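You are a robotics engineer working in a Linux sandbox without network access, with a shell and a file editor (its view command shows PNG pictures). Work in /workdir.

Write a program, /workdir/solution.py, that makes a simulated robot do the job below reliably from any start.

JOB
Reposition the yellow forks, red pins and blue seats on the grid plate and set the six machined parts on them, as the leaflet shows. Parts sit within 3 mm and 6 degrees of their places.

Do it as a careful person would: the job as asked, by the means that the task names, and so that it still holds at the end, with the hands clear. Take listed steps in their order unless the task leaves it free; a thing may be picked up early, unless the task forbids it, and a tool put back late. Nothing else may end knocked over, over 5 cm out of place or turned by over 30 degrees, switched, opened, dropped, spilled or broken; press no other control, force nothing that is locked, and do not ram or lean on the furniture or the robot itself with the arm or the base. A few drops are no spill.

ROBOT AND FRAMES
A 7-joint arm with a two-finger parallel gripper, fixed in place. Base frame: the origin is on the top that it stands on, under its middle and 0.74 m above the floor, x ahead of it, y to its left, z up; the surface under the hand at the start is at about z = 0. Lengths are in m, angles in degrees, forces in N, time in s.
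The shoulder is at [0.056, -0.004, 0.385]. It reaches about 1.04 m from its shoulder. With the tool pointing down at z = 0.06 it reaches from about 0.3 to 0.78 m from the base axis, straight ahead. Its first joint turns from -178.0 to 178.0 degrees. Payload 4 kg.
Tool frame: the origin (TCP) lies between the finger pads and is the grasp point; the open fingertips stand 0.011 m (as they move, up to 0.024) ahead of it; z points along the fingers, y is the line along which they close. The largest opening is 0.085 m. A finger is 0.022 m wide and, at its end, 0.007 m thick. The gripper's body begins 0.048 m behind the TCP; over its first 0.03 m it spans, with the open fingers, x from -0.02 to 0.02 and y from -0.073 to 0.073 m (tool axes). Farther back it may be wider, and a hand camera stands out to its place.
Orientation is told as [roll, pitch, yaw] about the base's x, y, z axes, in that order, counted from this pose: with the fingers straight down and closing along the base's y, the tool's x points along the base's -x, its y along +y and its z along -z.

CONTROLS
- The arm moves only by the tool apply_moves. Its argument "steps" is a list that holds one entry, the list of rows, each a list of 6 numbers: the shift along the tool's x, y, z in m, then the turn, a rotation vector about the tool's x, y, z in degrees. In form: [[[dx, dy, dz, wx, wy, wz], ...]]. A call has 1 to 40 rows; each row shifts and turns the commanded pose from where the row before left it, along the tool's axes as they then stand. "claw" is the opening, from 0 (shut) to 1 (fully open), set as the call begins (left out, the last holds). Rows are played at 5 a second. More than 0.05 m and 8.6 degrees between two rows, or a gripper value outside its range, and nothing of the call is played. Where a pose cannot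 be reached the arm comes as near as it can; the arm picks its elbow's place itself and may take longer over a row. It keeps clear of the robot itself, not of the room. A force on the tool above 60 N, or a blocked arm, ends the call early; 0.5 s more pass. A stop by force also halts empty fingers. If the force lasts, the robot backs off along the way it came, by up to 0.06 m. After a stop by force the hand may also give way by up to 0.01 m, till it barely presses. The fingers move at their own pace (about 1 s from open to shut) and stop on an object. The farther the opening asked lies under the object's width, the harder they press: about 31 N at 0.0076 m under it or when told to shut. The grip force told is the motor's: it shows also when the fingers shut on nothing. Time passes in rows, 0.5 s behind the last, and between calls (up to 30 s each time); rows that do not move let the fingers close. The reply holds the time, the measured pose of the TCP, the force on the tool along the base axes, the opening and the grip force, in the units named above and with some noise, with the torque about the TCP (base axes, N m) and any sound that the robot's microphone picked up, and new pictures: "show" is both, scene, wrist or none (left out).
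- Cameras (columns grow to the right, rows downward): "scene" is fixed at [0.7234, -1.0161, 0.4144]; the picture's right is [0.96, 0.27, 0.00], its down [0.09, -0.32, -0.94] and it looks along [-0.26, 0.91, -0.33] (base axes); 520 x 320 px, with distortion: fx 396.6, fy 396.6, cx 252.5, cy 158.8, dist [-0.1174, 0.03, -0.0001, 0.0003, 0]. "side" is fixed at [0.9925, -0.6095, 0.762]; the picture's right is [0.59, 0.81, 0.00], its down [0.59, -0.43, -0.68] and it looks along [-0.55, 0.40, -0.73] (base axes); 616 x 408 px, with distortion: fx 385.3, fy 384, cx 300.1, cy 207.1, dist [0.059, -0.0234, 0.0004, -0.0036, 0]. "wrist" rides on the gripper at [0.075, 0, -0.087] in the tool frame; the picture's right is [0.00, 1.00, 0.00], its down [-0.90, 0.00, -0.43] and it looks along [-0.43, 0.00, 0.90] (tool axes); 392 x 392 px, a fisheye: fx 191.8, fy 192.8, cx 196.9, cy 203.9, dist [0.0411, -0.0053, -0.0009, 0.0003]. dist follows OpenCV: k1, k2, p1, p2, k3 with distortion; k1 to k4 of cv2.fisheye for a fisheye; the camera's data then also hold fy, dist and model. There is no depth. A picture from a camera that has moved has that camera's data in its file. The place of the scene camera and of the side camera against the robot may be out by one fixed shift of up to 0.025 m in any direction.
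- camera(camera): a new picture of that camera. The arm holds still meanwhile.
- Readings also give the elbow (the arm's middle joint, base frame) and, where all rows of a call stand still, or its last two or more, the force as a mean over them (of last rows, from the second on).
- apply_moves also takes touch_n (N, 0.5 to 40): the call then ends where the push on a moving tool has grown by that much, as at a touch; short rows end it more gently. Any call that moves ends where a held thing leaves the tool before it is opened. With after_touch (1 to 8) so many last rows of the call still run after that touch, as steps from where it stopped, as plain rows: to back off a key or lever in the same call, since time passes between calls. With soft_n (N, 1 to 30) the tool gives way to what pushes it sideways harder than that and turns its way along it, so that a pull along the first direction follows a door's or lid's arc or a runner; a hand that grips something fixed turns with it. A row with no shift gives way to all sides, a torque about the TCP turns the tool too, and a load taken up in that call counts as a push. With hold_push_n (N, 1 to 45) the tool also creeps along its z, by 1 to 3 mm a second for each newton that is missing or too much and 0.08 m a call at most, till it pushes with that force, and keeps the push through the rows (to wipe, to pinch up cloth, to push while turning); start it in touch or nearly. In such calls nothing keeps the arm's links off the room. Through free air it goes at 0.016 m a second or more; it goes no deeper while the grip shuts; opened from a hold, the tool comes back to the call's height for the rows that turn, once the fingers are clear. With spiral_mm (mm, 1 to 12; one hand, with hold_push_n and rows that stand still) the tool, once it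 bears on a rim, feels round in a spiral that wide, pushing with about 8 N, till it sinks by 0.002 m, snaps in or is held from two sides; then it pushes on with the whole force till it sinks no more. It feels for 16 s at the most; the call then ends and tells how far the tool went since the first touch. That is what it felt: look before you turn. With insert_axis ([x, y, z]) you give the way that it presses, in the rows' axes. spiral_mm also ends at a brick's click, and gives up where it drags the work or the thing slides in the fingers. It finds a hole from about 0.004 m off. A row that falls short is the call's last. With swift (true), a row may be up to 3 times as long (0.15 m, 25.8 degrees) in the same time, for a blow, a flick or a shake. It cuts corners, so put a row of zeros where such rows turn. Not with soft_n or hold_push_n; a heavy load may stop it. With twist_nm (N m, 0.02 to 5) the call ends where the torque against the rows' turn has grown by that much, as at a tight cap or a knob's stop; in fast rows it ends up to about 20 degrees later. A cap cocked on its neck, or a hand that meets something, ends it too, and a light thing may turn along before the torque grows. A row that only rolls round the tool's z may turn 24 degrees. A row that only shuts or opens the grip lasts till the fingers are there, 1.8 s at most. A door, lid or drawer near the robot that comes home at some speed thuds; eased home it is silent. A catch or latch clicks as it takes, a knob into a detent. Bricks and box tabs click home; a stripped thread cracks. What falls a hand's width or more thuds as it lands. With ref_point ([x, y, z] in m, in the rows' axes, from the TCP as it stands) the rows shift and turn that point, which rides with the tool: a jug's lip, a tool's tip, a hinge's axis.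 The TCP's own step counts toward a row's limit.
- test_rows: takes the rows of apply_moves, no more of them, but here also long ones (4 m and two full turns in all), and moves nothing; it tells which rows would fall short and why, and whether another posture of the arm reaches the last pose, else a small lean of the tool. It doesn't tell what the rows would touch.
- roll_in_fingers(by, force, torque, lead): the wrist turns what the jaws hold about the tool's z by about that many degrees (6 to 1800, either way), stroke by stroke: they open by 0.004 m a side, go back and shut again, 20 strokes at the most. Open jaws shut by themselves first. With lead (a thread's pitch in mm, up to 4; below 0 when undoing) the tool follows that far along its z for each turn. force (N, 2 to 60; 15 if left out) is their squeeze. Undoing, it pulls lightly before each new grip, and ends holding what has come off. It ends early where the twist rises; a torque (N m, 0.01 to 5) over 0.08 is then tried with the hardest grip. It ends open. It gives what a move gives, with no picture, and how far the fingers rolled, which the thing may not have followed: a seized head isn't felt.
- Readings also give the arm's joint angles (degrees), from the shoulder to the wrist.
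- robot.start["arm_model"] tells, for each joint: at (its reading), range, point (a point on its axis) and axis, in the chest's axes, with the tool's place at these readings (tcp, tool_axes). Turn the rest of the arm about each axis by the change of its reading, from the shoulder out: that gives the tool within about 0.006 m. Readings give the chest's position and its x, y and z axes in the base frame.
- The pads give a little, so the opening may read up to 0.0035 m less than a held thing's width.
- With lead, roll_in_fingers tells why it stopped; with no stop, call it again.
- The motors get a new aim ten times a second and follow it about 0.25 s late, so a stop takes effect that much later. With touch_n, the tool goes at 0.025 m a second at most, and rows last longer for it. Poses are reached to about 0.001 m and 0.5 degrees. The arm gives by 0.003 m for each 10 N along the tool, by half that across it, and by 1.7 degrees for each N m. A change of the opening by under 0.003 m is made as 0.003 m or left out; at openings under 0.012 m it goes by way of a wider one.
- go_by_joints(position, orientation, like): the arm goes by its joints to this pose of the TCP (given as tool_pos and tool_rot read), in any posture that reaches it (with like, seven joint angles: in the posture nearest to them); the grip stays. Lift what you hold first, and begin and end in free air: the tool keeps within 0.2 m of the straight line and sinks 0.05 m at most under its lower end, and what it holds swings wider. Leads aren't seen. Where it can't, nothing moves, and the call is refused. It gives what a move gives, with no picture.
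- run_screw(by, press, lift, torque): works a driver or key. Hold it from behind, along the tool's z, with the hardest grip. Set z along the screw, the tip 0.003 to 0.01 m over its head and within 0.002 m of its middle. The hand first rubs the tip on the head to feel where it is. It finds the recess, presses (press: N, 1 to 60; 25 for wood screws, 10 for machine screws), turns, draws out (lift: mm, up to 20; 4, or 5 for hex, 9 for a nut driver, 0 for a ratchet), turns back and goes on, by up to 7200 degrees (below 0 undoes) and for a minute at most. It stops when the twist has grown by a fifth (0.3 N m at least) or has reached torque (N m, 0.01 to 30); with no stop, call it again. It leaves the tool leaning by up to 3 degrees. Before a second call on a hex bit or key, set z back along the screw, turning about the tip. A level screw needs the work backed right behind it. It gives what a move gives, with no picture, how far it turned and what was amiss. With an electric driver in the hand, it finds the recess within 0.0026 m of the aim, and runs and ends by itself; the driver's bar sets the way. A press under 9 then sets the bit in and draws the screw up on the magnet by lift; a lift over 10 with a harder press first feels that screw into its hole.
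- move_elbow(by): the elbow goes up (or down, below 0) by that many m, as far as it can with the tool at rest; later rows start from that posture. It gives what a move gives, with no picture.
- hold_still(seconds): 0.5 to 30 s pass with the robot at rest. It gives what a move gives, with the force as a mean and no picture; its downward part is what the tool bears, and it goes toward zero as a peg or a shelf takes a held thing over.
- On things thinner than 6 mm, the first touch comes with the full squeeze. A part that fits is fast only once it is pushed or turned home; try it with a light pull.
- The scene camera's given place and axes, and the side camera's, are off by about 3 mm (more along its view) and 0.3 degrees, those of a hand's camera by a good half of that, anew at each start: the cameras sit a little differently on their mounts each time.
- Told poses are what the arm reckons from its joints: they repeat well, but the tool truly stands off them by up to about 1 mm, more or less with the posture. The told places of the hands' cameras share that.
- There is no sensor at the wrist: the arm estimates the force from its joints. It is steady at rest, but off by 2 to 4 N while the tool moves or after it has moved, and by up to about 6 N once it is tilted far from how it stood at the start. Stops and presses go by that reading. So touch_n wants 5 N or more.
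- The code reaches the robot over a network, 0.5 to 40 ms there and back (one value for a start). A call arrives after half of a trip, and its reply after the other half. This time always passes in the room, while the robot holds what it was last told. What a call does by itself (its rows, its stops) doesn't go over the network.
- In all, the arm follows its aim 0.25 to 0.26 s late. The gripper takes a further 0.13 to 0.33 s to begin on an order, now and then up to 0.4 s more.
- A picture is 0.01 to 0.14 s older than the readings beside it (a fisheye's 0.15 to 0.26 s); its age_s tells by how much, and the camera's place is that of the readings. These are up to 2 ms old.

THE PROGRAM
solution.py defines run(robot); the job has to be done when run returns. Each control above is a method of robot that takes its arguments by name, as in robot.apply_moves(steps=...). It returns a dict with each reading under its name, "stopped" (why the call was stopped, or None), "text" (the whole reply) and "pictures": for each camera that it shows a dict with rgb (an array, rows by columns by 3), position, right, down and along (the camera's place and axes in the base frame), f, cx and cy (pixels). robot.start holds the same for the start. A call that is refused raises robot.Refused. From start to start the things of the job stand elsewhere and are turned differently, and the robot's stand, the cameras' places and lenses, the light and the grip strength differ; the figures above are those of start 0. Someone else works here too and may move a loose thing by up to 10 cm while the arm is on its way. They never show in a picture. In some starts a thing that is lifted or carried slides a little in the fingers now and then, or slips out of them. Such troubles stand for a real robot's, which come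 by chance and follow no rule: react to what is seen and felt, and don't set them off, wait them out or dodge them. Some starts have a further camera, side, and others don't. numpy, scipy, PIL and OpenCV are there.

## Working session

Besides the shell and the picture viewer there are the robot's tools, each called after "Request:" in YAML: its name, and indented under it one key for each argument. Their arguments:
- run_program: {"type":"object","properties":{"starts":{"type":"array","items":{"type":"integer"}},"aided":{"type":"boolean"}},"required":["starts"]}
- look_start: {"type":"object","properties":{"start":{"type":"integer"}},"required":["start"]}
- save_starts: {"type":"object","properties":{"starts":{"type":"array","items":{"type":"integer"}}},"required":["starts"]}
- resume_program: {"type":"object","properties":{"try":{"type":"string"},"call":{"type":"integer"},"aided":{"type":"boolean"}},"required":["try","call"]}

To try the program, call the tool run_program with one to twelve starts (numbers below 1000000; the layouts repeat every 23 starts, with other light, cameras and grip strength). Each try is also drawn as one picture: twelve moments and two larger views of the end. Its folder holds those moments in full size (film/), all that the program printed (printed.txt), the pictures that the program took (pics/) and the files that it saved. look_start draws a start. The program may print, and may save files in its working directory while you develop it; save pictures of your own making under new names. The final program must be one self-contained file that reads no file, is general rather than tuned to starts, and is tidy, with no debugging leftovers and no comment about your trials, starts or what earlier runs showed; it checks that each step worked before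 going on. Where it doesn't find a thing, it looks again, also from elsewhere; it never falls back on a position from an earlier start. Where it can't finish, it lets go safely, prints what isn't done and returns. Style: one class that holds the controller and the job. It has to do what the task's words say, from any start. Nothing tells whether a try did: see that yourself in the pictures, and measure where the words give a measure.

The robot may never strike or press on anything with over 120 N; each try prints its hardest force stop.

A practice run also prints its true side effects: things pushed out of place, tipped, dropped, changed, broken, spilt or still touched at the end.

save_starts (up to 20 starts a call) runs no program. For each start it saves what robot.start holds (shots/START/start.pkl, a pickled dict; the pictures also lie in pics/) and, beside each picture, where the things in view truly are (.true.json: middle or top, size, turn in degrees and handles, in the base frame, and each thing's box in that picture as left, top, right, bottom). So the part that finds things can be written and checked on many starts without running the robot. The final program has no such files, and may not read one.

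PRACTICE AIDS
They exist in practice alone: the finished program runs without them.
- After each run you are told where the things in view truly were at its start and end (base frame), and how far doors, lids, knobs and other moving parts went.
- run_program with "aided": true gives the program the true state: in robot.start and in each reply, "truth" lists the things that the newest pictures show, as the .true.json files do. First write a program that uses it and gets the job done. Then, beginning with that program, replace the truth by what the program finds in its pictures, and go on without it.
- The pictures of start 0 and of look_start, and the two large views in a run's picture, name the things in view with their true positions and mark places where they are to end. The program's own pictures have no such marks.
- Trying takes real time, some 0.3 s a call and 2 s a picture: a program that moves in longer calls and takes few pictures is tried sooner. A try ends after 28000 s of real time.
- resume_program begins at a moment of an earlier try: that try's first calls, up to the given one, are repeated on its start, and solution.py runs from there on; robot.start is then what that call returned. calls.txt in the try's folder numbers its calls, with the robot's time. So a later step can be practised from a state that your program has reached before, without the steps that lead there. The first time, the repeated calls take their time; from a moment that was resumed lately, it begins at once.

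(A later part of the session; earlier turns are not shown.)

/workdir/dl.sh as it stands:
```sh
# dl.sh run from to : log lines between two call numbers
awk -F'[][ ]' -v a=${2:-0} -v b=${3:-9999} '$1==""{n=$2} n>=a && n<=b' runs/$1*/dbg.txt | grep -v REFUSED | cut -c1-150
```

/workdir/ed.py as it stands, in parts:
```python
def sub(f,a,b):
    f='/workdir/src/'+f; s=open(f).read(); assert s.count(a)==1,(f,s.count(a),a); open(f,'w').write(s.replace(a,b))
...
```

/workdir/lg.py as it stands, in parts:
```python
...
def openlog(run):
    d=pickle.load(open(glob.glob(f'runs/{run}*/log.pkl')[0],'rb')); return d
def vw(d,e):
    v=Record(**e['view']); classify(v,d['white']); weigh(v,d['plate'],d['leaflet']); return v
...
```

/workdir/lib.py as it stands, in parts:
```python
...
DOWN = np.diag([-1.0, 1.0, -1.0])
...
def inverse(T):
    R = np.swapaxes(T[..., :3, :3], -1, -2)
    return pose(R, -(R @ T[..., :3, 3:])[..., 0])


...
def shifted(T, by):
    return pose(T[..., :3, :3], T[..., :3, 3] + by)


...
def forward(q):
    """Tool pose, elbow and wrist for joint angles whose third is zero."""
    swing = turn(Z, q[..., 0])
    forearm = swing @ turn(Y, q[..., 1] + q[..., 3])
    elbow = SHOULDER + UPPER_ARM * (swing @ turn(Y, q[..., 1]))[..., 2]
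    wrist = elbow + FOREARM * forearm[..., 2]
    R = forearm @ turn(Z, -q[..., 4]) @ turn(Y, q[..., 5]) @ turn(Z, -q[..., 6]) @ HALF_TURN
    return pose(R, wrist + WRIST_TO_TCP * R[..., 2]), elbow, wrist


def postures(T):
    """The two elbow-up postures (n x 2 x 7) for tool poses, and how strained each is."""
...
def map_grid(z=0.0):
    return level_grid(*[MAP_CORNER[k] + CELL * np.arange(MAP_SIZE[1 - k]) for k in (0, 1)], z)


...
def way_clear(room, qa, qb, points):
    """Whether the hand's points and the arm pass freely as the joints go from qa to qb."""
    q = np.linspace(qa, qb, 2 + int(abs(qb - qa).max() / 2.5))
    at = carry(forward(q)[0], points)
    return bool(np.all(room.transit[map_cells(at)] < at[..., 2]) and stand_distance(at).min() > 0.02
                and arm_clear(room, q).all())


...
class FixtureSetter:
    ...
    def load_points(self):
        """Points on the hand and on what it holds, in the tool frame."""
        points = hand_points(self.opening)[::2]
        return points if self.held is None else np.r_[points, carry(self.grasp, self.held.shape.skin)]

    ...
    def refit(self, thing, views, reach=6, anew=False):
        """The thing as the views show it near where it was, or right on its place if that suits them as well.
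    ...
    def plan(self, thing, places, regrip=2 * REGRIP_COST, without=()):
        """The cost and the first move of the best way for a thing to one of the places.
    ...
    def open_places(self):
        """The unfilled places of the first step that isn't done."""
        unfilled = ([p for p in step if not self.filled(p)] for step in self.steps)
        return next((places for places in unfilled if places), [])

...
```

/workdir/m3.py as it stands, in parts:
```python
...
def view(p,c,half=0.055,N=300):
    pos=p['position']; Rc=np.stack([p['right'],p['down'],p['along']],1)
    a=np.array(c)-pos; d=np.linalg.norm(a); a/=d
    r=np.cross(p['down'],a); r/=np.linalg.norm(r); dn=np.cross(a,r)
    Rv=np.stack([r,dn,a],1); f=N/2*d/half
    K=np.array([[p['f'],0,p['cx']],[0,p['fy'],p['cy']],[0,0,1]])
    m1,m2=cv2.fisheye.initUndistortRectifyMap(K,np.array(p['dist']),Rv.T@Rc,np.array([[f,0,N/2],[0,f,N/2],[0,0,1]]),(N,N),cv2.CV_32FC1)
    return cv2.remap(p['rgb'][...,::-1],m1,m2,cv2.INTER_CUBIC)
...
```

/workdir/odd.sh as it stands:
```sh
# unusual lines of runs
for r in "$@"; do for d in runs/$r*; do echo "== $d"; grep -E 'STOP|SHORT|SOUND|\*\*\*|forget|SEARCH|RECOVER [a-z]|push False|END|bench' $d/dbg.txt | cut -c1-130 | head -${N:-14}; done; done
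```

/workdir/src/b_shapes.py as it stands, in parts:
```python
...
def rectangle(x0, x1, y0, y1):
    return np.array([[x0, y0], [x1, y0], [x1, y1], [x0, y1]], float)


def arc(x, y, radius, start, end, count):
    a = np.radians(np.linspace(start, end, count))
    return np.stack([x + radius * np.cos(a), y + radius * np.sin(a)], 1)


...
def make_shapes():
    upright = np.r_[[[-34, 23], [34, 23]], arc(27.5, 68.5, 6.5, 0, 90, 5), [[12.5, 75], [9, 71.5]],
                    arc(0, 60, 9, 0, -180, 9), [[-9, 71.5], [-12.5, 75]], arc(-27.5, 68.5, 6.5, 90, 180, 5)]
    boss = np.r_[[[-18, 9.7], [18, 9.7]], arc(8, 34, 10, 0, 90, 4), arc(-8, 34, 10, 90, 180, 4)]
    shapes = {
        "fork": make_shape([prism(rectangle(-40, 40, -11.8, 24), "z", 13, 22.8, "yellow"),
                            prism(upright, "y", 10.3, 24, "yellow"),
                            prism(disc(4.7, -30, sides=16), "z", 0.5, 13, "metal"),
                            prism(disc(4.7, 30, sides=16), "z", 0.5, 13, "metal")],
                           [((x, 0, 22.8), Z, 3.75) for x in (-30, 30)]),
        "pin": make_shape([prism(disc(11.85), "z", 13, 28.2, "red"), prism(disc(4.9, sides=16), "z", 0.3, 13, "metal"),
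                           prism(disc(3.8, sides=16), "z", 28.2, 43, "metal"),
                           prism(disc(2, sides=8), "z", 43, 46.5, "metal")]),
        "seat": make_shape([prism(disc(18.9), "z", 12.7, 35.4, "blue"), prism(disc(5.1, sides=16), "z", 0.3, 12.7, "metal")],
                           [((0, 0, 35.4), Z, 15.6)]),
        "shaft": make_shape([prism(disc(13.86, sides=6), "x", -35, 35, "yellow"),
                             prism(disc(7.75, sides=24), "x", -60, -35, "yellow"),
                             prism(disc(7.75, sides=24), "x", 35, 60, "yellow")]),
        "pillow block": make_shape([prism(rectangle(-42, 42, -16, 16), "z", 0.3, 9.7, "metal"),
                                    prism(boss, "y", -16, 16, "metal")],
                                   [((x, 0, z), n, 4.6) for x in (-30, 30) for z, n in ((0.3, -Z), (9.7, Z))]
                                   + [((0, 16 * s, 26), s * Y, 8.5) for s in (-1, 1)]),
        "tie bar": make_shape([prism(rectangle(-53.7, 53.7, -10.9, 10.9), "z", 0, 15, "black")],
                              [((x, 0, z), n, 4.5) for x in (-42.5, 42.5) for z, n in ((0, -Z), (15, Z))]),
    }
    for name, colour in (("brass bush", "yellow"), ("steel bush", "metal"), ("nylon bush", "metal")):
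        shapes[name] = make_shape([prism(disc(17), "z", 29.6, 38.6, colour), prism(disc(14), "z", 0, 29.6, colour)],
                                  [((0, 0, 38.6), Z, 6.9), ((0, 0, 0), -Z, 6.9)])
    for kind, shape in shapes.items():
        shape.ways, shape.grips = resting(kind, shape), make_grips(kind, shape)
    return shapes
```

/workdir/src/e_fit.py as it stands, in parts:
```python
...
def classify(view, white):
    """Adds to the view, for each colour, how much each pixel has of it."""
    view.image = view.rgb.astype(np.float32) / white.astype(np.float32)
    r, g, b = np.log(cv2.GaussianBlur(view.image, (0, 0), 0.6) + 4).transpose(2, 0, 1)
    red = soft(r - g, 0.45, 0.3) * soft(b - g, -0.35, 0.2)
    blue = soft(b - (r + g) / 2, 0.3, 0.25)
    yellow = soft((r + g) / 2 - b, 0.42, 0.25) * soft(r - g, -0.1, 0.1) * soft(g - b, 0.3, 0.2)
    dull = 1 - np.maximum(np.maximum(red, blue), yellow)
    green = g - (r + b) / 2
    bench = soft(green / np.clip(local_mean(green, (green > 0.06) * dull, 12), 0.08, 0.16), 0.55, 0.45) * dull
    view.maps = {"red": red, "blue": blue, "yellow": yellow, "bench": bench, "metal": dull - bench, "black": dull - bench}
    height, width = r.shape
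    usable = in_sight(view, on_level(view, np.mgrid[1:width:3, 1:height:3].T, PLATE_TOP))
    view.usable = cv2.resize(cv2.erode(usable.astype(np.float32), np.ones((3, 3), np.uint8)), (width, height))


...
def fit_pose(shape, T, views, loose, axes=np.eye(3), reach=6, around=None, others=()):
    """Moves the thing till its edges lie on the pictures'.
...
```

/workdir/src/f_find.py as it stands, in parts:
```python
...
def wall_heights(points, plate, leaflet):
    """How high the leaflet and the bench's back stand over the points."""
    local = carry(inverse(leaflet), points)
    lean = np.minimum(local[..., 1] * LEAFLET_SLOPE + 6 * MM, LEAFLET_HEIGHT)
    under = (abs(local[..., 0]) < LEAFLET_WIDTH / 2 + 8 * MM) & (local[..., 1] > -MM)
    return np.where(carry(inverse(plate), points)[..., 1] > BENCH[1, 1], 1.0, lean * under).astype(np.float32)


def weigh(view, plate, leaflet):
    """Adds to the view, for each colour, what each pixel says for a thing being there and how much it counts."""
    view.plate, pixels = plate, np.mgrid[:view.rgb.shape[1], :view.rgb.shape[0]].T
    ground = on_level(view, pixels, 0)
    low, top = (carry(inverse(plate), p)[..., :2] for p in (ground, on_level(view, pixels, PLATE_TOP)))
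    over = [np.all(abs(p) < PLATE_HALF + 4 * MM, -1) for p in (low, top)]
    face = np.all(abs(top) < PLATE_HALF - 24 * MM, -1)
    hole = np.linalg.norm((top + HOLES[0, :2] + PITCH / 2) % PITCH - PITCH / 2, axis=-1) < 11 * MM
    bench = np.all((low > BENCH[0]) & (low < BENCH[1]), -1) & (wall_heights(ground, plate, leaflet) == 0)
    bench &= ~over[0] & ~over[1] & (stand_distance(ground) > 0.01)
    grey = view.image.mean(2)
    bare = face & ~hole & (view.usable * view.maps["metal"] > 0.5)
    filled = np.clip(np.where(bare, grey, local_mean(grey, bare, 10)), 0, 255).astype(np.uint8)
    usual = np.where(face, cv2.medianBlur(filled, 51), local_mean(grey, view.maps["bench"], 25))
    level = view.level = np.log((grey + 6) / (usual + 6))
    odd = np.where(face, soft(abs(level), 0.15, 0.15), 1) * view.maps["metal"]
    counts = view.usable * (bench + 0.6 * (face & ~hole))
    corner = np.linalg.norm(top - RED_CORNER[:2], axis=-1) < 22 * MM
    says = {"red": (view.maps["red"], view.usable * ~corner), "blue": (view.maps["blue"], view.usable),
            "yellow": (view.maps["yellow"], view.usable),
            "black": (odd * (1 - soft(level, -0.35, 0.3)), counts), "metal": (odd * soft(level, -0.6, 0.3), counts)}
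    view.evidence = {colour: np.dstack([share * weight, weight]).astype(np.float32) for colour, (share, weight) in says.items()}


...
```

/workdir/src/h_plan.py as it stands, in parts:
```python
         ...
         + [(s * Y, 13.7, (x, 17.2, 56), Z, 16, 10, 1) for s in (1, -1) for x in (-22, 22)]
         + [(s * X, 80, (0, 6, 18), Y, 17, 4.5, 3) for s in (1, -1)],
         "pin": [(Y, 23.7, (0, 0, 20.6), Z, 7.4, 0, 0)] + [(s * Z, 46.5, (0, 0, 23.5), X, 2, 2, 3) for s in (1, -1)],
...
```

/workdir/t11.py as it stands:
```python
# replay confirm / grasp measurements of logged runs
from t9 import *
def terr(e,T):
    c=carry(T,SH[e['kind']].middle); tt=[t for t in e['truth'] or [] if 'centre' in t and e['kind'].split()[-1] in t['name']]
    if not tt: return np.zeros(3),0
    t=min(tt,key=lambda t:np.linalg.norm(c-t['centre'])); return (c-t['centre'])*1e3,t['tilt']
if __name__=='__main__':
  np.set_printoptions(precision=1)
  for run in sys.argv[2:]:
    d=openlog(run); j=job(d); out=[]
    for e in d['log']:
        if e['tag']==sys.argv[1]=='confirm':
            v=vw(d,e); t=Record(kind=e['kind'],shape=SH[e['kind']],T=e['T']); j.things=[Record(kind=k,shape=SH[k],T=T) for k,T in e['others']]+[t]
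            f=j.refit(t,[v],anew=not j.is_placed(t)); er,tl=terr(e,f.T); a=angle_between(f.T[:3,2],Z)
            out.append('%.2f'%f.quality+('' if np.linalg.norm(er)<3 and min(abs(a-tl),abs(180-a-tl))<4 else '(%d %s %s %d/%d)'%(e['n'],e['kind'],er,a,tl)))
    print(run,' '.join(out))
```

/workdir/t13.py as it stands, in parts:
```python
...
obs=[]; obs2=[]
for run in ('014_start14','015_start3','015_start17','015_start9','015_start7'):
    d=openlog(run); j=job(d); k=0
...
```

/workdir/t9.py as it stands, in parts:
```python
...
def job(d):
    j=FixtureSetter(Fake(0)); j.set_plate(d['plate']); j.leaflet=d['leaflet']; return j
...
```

View /workdir/v/a.png

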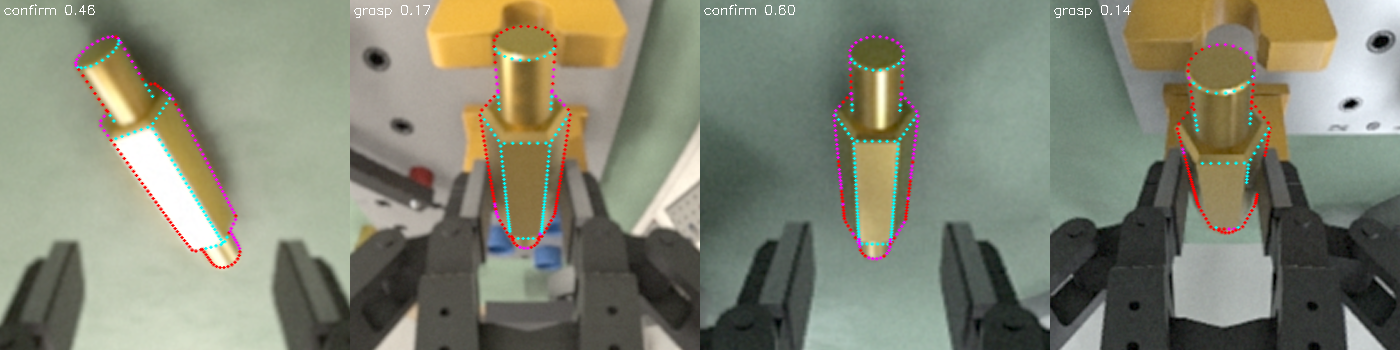

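```bash
cd /workdir; export OMP_NUM_THREADS=1 OPENBLAS_NUM_THREADS=1; python3 - <<'EOF'
from ed import *
sub('b_shapes.py','[[-34, 23], [34, 23]], arc(27.5','[[-34, 22.3], [34, 22.3]], arc(27.5')
sub('b_shapes.py','rectangle(-40, 40, -11.8, 24), "z", 13, 22.8','rectangle(-40, 40, -13.6, 22), "z", 13, 22.3')
sub('b_shapes.py','"y", 10.3, 24, "yellow"','"y", 8.3, 22, "yellow"')
sub('b_shapes.py','((x, 0, 22.8), Z, 3.75)','((x, -1.7, 22.3), Z, 3.75)')
s=open('src/h_plan.py').read().replace('17.2,','15.2,').replace('(0, 6, 18)','(0, 4.2, 17.6)'); open('src/h_plan.py','w').write(s)
s=open('src/b_shapes.py').read()
s=s.replace('-35, 35, "yellow"','-35, 35, "brass"').replace('-60, -35, "yellow"','-59.6, -35, "brass"').replace('35, 60, "yellow"','35, 59.6, "brass"').replace('("brass bush", "yellow")','("brass bush", "brass")'); open('src/b_shapes.py','w').write(s)
sub('e_fit.py','''    view.maps = {"red": red, "blue": blue, "yellow": yellow, "bench": bench, "metal": dull - bench, "black": dull - bench}''','''    view.maps = {"red": red, "blue": blue, "yellow": yellow, "brass": yellow, "bench": bench,
                 "metal": dull - bench, "black": dull - bench}''')
sub('f_find.py','''            "yellow": (view.maps["yellow"], view.usable),''','''            "yellow": (view.maps["yellow"], view.usable), "brass": (view.maps["brass"], view.usable),''')
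EOF
python3 build.py
cat > t15.py <<'EOF'
from t11 import *
np.set_printoptions(precision=1)
for run in ('013','014_start14','015_start3','015_start17'):
    d=openlog(run); j=job(d)
    for e in d['log']:
        if e['kind'] in ('shaft','brass bush'):
            v=vw(d,e); T=e['T']; k=e['kind']
            if e['tag']=='confirm':
                t=Record(kind=k,shape=SH[k],T=T); j.things=[Record(kind=a,shape=SH[a],T=T) for a,T in e['others']]+[t]
                f=j.refit(t,[v]); T,q=f.T,f.quality
            else: T,q=fit_pose(SH[k],T,[v],(1.5,1.5,.6,.7,.7,1),np.eye(3),4)
            print(k[:5],e['tag'][0],'%.2f'%q,terr(e,T)[0],end=' | ')
    print()
EOF
python3 t15.py > o1 &
cat > t16.py <<'EOF'
from t9 import *
def put_at(j,T,w,q=None):
    q=postures(T)[0][0][np.argmin(postures(T)[1][0])] if q is None else q
    j.reading=dict(j.reading,tool_pos=T[:3,3],tool_rot=Rotation.from_matrix(T[:3,:3]@DOWN).as_euler('xyz',degrees=True),gripper_width=w); j.reading['joint angles']=q
def state(run,n):
    d=openlog(run); j=job(d); j.walls=wall_heights(map_grid(),j.plate,j.leaflet); e=[e for e in d['log'] if e['n']==n and e['tag']=='confirm'][0]
    t=Record(kind=e['kind'],shape=SH[e['kind']],T=e['T']); j.things=[Record(kind=k,shape=SH[k],T=T) for k,T in e['others']]+[t]; put_at(j,e['view']['tool'],e['view']['opening']); return j,t
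if __name__=='__main__':
    np.set_printoptions(precision=2)
    j,t=state('015_start7',72); c,m=j.plan(t,j.open_places(),15)
    put_at(j,shifted(m.pick,0.018*Z),m.width); j.held=t; j.grasp=inverse(m.hold); goal=shifted(m.goal@m.hold,0.025*Z)
    room=j.room(); pts=j.load_points(); lifts=np.array([0, 0.025, 0.05, 0.08, 0.12, 0.16, 0.21, 0.27, 0.34])
    for T in (j.tool,goal):
        q,s=postures(shifted(T,lifts[:,None]*Z)); print(q[0].round(),s.T,[[way_clear(room,q[k,w],q[k,w],pts) for k in range(9)] for w in (0,1)])
EOF
python3 t16.py; wait; cat o1
```

```text
[[-53.  55.   0. 105. -45.  32. -40.]
 [-53.  55.   0. 105. 135. -32. 140.]] [[0.   0.   0.   0.   0.   0.   0.   0.   0.  ]
 [0.   0.   0.   0.   0.   0.   0.06 0.22 0.34]] [[False, True, True, True, True, True, True, True, True], [False, True, True, True, True, True, True, True, True]]
[[ 54.  77.   0. 122. 117.  75. 162.]
 [ 54.  77.   0. 122. -63. -75. -18.]] [[0.69 0.78 0.89  inf  inf  inf  inf 0.51 0.02]
 [0.   0.   0.   0.1  0.26 0.35 0.38 0.29 0.02]] [[False, True, True, True, True, True, True, True, True], [False, True, True, True, True, True, True, True, True]]
shaft c 0.81 [-0.3  1.1  0. ] | shaft g 0.72 [-0.3 -0.5 -0.2] | shaft c 0.62 [ 0.1 -0.1 -0.3] | 
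shaft c 0.81 [-1.7 -1.1  0. ] | shaft g 0.77 [-0.8 -0.7  0.1] | shaft c 0.62 [-0.9 -1.1 -0.3] | brass c 0.71 [-0.6 -0.3 -0.7] | brass g 0.78 [-1.2 -0.1 -0.2] | brass c 0.79 [ 0.1 -1.1 -0.1] | brass c 0.83 [ 0.1 -1.1 -0.1] | 
shaft c 0.75 [ 0.1 -0.4  0. ] | shaft g 0.48 [ 0.5 -1.   2. ] | shaft c 0.49 [ 2.  -0.  -0.2] | brass c 0.73 [-0.3 -0.3 -0.7] | brass g 0.64 [ 0.4 -1.5 -0.2] | brass c 0.67 [ 0.  -1.1  0. ] | 
shaft c 0.74 [-0.7  0.4  0. ] | shaft g 0.48 [-0.3 -0.1  1. ] | shaft c 0.36 [ 2.6  0.5 -0.1] | brass c 0.74 [-0.  -0.1 -0.7] | brass g 0.79 [ 0.1 -0.1 -0.4] | brass c 0.81 [ 0.7 -0.8  0.1] | 
```

```bash
cd /workdir && ls && wc -l src/*.py
```

```text
base_ex.py
build.py
cache
cal.py
cal006.npy
dims.py
dl.sh
ed.py
fake.py
kin0.py
lg.py
lib.py
m2.py
m3.py
m4.py
m5.py
mont.py
o1
o2
odd.sh
ov.py
pics
plates.pkl
runs
shots
solution.py
src
start0
sumup.py
sv.py
t1.py
t10.py
t11.py
t12.py
t13.py
t14.py
t15.py
t16.py
t2.py
t3.py
t4.py
t5.py
t6.py
t7.py
t8.py
t9.py
truth.py
v
vx.py
x_dbg.py
x_survey.py
   89 src/a_head.py
  134 src/b_shapes.py
   61 src/c_cam.py
  123 src/d_plate.py
  156 src/e_fit.py
  232 src/f_find.py
  146 src/g_arm.py
  238 src/h_plan.py
  352 src/k_ctl.py
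  308 src/l_job.py
 1839 total
```

```bash
cd /workdir && cat src/k_ctl.py
```

```text
# ---------------------------------------------------------------- the robot

class Trouble(Exception):
    """A step that did not come off."""


class FixtureSetter:
    """The controller and the job."""

    def __init__(self, robot):
        self.robot = robot
        self.reading = robot.start
        self.shapes = make_shapes()
        self.mount = np.eye(4)
        self.white = np.ones(3)
        self.plate = None
        self.floor = np.zeros(MAP_SIZE, np.float32)
        self.walls = np.zeros(MAP_SIZE, np.float32)
        self.leaflet = None
        self.things = []
        self.lost = []
        self.held = None
        self.grasp = None
        self.picked = None
        self.camera = carry(inverse(self.tool), robot.start["pictures"]["wrist"]["position"])
        self.bans = []
        self.last = None
        self.studied = None
        self.steps = [[make_place(*row) for row in step] for step in STEPS]
        self.places = sum(self.steps, [])

    # -- moving

    @property
    def tool(self):
        R = Rotation.from_euler("xyz", self.reading["tool_rot"], degrees=True).as_matrix() @ DOWN
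        return pose(R, self.reading["tool_pos"])

    @property
    def opening(self):
        return self.reading["gripper_width"]

    def note(self, reading):
        """Keeps a reading, and notices when the held thing is gone."""
        self.reading = reading
        if self.held is not None and self.opening < 8 * MM:
            raise Trouble(f"the {self.held.kind} slipped out of the fingers")

    def glide(self, goals, step=0.04, rest=0, **options):
        """Moves straight through the poses.  Tells whether it got to the end unstopped."""
        rows, T = [], self.tool
        for goal in goals:
            shift, spin = goal[:3, 3] - T[:3, 3], rotation_vector(T[:3, :3].T @ goal[:3, :3])
            count = int(max(np.linalg.norm(shift) / step, np.degrees(np.linalg.norm(spin)) / 8)) + 1
            for k in range(count):
                R = T[:3, :3] @ Rotation.from_rotvec(spin * k / count).as_matrix()
                rows.append(np.r_[R.T @ shift / count, np.degrees(spin) / count].tolist())
            T = goal
        rows += [[0.0] * 6] * rest
        for k in range(0, len(rows), 40):
            self.note(self.robot.apply_moves(steps=[rows[k:k + 40]], **options))
            if self.reading["stopped"]:
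                return False
        return True

    def open_to(self, width):
        self.glide([], rest=1, claw=float(np.clip(width / MAX_OPENING, 0, 1)))

    def room(self, without=(), extra=()):
        solids = [carry(t.T, t.shape.solid) for t in self.things if t is not self.held
                  and not any(t is other for other in without)]
        return make_room(self.floor, self.walls, solids + list(extra))

    def load_points(self):
        """Points on the hand and on what it holds, in the tool frame."""
        points = hand_points(self.opening)[::2]
        return points if self.held is None else np.r_[points, carry(self.grasp, self.held.shape.skin)]

    def posture(self):
        """The present posture, as it would be with the elbow straight up."""
        both = postures(self.tool)[0][0]
        return both[np.argmin(abs(both - self.reading["joint angles"]).sum(1))]

    def route(self, goal):
        """Postures that lead from above the tool's place to above the goal, clear of everything."""
        room, points, now = self.room(), self.load_points(), self.posture()
        lifts = np.array([0, 0.025, 0.05, 0.08, 0.12, 0.16, 0.21, 0.27, 0.34])
        ends = []
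        for T in (self.tool, goal):
            q, strain = postures(shifted(T, lifts[:, None] * Z))
            ends.append([(lifts[k], q[k, w], strain[0, w]) for k in range(len(lifts)) for w in (0, 1)
                         if (np.isfinite(strain[k, w]) or T is not goal and (k == 0 or q[k, w, 3] > 25))
                         and abs(q[k, w] - q[0, w]).max() < 100 and way_clear(room, q[k, w], q[k, w], points)])
        starts = [(lift, q) for lift, q, _ in ends[0] if abs(q - now).max() < 100]
        pairs = [(abs(b - a).max() / 60 + (la + lb) * 5 + strain, a, b)
                 for la, a in starts for lb, b, strain in ends[1] if np.isfinite(strain)]
        pairs.sort(key=lambda p: p[0])
        for _, a, b in pairs[:40]:
            if way_clear(room, a, b, points):
                return [a, b]
        for (_, a, b), swing in itertools.product(pairs[:20], (0, -25, 25, -50, 50)):
            via = np.array([(a[0] + b[0]) / 2 + swing, 20, 0, 85, *(a[4:] + b[4:]) / 2])
            if way_clear(room, a, via, points) and way_clear(room, via, b, points):
                return [a, via, b]
        raise Trouble("no clear way for the arm")

    def go_by_joints(self, q):
        T = forward(q)[0]
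        angles = Rotation.from_matrix(T[:3, :3] @ DOWN).as_euler("xyz", degrees=True)
        self.note(self.robot.go_by_joints(position=T[:3, 3].tolist(), orientation=angles.tolist(), like=q.tolist()))

    def swing(self, qa, qb, splits=3):
        """Goes by the joints from one posture to another, in parts that keep near a straight line."""
        path = forward(np.linspace(qa, qb, 21))[0][:, :3, 3]
        direct = np.linalg.norm(path - np.linspace(path[0], path[-1], 21), axis=1).max() < 0.15
        if not splits or direct and path[:, 2].min() > min(path[0, 2], path[-1, 2]) - 0.035:
            try:
                return self.go_by_joints(qb)
            except self.robot.Refused:
                if not splits:
                    raise Trouble("the arm refused a move") from None
        self.swing(qa, (qa + qb) / 2, splits - 1)
        self.swing((qa + qb) / 2, qb, splits - 1)

    def travel(self, goal, **options):
        """Rises, goes over to above the goal and comes straight down to it."""
        stops = self.route(goal)
        path = np.concatenate([np.linspace(a, b, 60) for a, b in zip(stops, stops[1:])])
        poses = forward(path)[0]
        tame = np.all(np.isfinite(postures(poses)[1]).any(1)) and abs(path[:, 5]).min() > 14
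        if tame and abs(self.posture() - self.reading["joint angles"]).max() < 20:
            gone = np.cumsum(np.maximum(np.linalg.norm(np.diff(poses[:, :3, 3], axis=0), axis=1) / 0.038,
                                        abs(np.diff(path, axis=0)).sum(1) / 22))
            marks = np.searchsorted(gone, np.linspace(0, gone[-1], int(gone[-1] / 2) + 2)[1:-1])
            self.glide([poses[0], *poses[marks + 1], poses[-1], goal], rest=1, **options)
        else:
            self.glide([poses[0]], **options)
            for a, b in zip(stops, stops[1:]):
                self.swing(a, b)
            self.glide([goal], rest=1)
        if not self.is_at(goal, 8 * MM, 3):
            raise Trouble("the arm did not get where it should")

    def is_at(self, goal, distance, degrees):
        return np.linalg.norm((goal - self.tool)[:3, 3]) < distance and twist(goal, self.tool) < degrees

    # -- looking

    def picture(self):
        shot = self.robot.camera(camera="wrist")["pictures"]["wrist"]
        view = make_view(shot, self.mount, self.tool, self.opening)
        classify(view, self.white)
        if self.leaflet is not None:
            weigh(view, self.plate, self.leaflet)
        return view

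    def squared(self, view):
        """The view, moved so that the plate's holes in it lie where they belong."""
        view.T = self.plate @ inverse(plate_as_seen(view, self.plate)) @ view.T
        return view

    def look_at(self, target, distance, side=None, unlike=()):
        """Takes a picture of a point, from as straight above as is handy.

        side is the heading that the camera should have; unlike are views that
        this one should differ from.
        """
        slants = [(0, 0)] + [(lean, way) for lean in (18, 34, 48) for way in range(0, 360, 30)]
        frames = np.array([turn(Z, way) @ turn(Y, lean) @ turn(Z, spin) @ DOWN
                          for lean, way in slants for spin in range(0, 360, 30)])
        eyes = target - frames[:, :, 2] * distance
        R = frames @ turn(Y, 8)
        goals = pose(R, eyes - R @ self.camera)
        q, strain = postures(goals)
        room = self.room()
        cost = strain + abs(q - self.posture()).max(2) / 90 + np.where(arm_clear(room, q), 0, np.inf)
        cost = cost.min(1) + (angle_between(frames[:, :, 2], -Z) / 25) ** 2
        if side is not None:
            cost += (wrap(heading(R[:, :, 0]) - side) / 50) ** 2
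        for view in unlike:
            cost += 6 * np.clip(1 - angle_between(view.T[:3, 3] - target, eyes - target) / 30, 0, 1)
        sight = np.linspace(eyes, target + 0.05 * Z, 30, axis=1)
        cost += 5 * ((room.tops[map_cells(sight)] > sight[..., 2]) | (stand_distance(sight) <= 0)).any(1)
        points = self.load_points()
        usable = [k for k in np.argsort(cost)[:150] if np.isfinite(cost[k])]
        at = carry(goals[usable], points)
        clear = (room.transit[map_cells(at)] < at[..., 2]).all(1) & (stand_distance(at).min(1, initial=1) > 0.02)
        for k in np.array(usable, int)[clear][:3]:
            try:
                self.travel(goals[k])
                return self.picture()
            except Trouble:
                continue
        return None

    def find_the_plate(self):
        """Finds the plate and, from it, where the bench ends."""
        pictures = self.robot.start["pictures"]
        plates = (find_plate(make_view(pictures[name])) for name in ("wrist", "side", "scene") if name in pictures)
        self.plate = next((T for T in plates if T is not None), None)
        self.walls[:] = 0.23
        for way, side in itertools.product((0, 25, -25), (90, 0)):
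            if self.plate is None:
                view = self.look_at(turn(Z, way) @ [0.5, 0, 0], 0.48, side)
                self.plate = view and find_plate(view)
        if self.plate is None:
            raise Trouble("the plate was not found")
        self.set_plate(self.plate)
        local = carry(inverse(self.plate), map_grid().reshape(-1, 3)).reshape(*MAP_SIZE, 3)
        behind = local[..., 1] - PLATE_HALF[1]
        self.walls = np.select([behind > 0.27, behind > 0.05], [1.0, np.minimum(0.09 + 2 * (behind - 0.05), 0.28)],
                               0.09).astype(np.float32)

    def set_plate(self, plate):
        self.plate = plate
        local = (map_grid() - plate[:3, 3]) @ plate[:3, :3]
        self.floor = (np.all(abs(local[..., :2]) < PLATE_HALF, -1) * PLATE_TOP).astype(np.float32)

    def survey(self):
        """Pictures the whole bench from above."""
        spots = [(0, 0.03, 0), (0.33, 0.08, -90), (0.33, -0.2, -90), (0, -0.22, -90), (-0.33, -0.2, 90),
                 (-0.33, 0.08, 90), (0, 0.05, 180)]
        views = []
        for x, y, side in spots:
            target = carry(self.plate, [x, y, -PLATE_TOP])
            while stand_distance(target + 0.08 * Z) < 0.06:
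                target[:2] += unit(target[:2] - PLATFORM.mean(0)[:2]) * 0.01
            views.append(self.look_at(target, 0.33, heading(self.plate[:3, 0]) + side))
        return [view for view in views if view is not None]

    def take_stock(self):
        """Measures the plate, the camera, the leaflet and every thing on the bench."""
        self.find_the_plate()
        views = self.survey()
        plate = next((T for T in map(find_plate, views) if T is not None), self.plate)
        plate, self.mount = calibrate(views, plate)
        self.set_plate(plate)
        self.white = white_balance(views, plate)
        for view in views:
            view.T = view.told @ self.mount
            classify(view, self.white)
        self.leaflet = find_leaflet(views, plate)
        if self.leaflet is None:
            raise Trouble("the leaflet was not found")
        self.walls = wall_heights(map_grid(), plate, self.leaflet)
        for view in views:
            weigh(view, plate, self.leaflet)
        self.discover(views, plate[:3, 3], 0.62)

    def missing(self):
        return [kind for kind, count in COUNTS.items() for _ in range(count - sum(t.kind == kind for t in self.things))]

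    def discover(self, views, middle, reach):
        """Adds to the known things those missing ones that the views show near a point."""
        for thing in self.lost:
            near = self.clear_views(thing, views)
            if thing.kind in self.missing() and len(near) > 1:
                fit = self.refit(thing, near)
                if fit.quality > (0.35 if self.is_placed(fit) else 0.55) and self.has_room(fit):
                    self.things.append(fit)
        borne = [hole for p in self.places if p.kind not in PEGGED and self.filled(p) for hole in p.holes]
        for place in self.places:
            if place.kind in self.missing() and set(place.holes) & set(borne) and not self.filled(place):
                self.things.append(Record(kind=place.kind, shape=self.shapes[place.kind], T=self.plate @ place.on_plate))
        self.things += recognise(self.shapes, self.missing(), self.things, views, self.plate, self.leaflet, middle, reach)

    def has_room(self, fit, instead=None):
        """Whether a thing can be where a fit puts it, for all the other things."""
        return not any(overlap(fit.shape, fit.T, t) for t in self.things
                       if t is not instead and (t.kind == fit.kind or not self.is_placed(t)))

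    def clear_views(self, thing, views):
        """Those of the views that show the thing from near by, with little in front of it."""
        points, others, clear = carry(thing.T, thing.shape.inner), self.neighbours(thing), []
        for view in best_views(views, points.mean(0)):
            eye = view.T[:3, 3]
            covered = np.any([~in_sight(view, points)] + [hidden(*other, points, eye) for other in others], 0)
            if np.linalg.norm(eye - points.mean(0)) < 0.36 and covered.mean() < 0.25 \
                    and visible_edges(thing.shape, thing.T, view, others)[2].sum() > 20:
                clear.append(view)
        return clear

    def review(self, views):
        """Forgets the things that the views show to be gone from where they were, and lists them."""
        seen = [(thing, self.clear_views(thing, views)) for thing in self.things if thing is not self.held]
        gone = [thing for thing, near in seen if near and self.refit(thing, near, 4).quality < 0.2]
        for thing in gone:
            self.forget(thing)
        return gone

    def forget(self, thing):
        self.things = [t for t in self.things if t is not thing]
        self.lost.append(thing)

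    def search(self, spot, views=()):
        """Looks for missing things round a spot from several sides, then over the whole bench."""
        views = list(views)
        self.walls, walls = np.maximum(self.walls, 0.08), self.walls
        try:
            for distance in (0.24, 0.24, 0.32, 0.32):
                view = self.look_at(spot * [1, 1, 0] + PLATE_TOP * Z, distance, unlike=views)
                views += [view] * (view is not None)
                if len(views) > 1:
                    self.review(views)
                    self.discover(views, spot, distance * 0.8)
                if not self.missing():
                    return
            views = self.survey()
            self.review(views)
            self.discover(views, self.plate[:3, 3], 0.62)
        finally:
            self.walls = walls

    def neighbours(self, thing):
        return [(t.shape, t.T) for t in self.things if t is not thing and t is not self.held
                and np.linalg.norm((t.T - thing.T)[:3, 3]) < 0.12]

    def refit(self, thing, views, reach=6, anew=False):
        """The thing as the views show it near where it was, or right on its place if that suits them as well.

        With anew, all the other ways in which it could lie there are tried too.
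        """
        kind, shape, others, starts = thing.kind, thing.shape, self.neighbours(thing), [thing.T]
        if kind in ("pin", "seat") and abs(thing.T[2, 2]) < 0.5:
            starts.append(turned_round(shape, thing.T))
        best = max((fitted(kind, shape, T, views, reach, others) for T in starts), key=lambda fit: fit.merit)
        if anew:
            rivals = candidates(kind, shape, views, carry(thing.T, shape.middle) * [1, 1, 0], self.plate, others)
            best = max([best] + [fit for fit in rivals if fit.merit > best.merit + 0.08 and self.has_room(fit, thing)],
                       key=lambda fit: fit.merit)
        for place in self.places:
            if self.sits(thing, place, 2.5) or self.sits(best, place, 2.5):
                goals = self.plate @ place.on_plate @ symmetries(kind)
                goal = goals[np.argmin(twist(goals, thing.T))]
                loose = (1, 1, 0.02, 15 if kind == "shaft" else 0.02, 0.02, 1)
                T, quality = fit_pose(shape, goal, views, loose, self.plate[:3, :3], 4, others=others)
                seated = Record(kind=kind, shape=shape, T=T, quality=quality)
                if quality > best.quality - 0.15 and self.sits(seated, place, 1.3):
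                    seated.T = pose(T[:3, :3], goal[:3, 3]) if kind == "shaft" else goal
                    return seated
        return best

    def confirm(self, thing, view):
        """Measures the thing anew in a close view.  If it isn't there, it is searched for."""
        fit = self.refit(thing, [view], anew=not self.is_placed(thing))
        moved = np.linalg.norm(carry(fit.T, thing.shape.skin) - carry(thing.T, thing.shape.skin), axis=1).mean()
        if fit.quality > (0.33 if moved < 3.5 * MM or self.is_placed(fit) else 0.48):
            thing.T = fit.T
            return True
        self.forget(thing)
        self.search(carry(thing.T, thing.shape.middle), [view])
        return False
```

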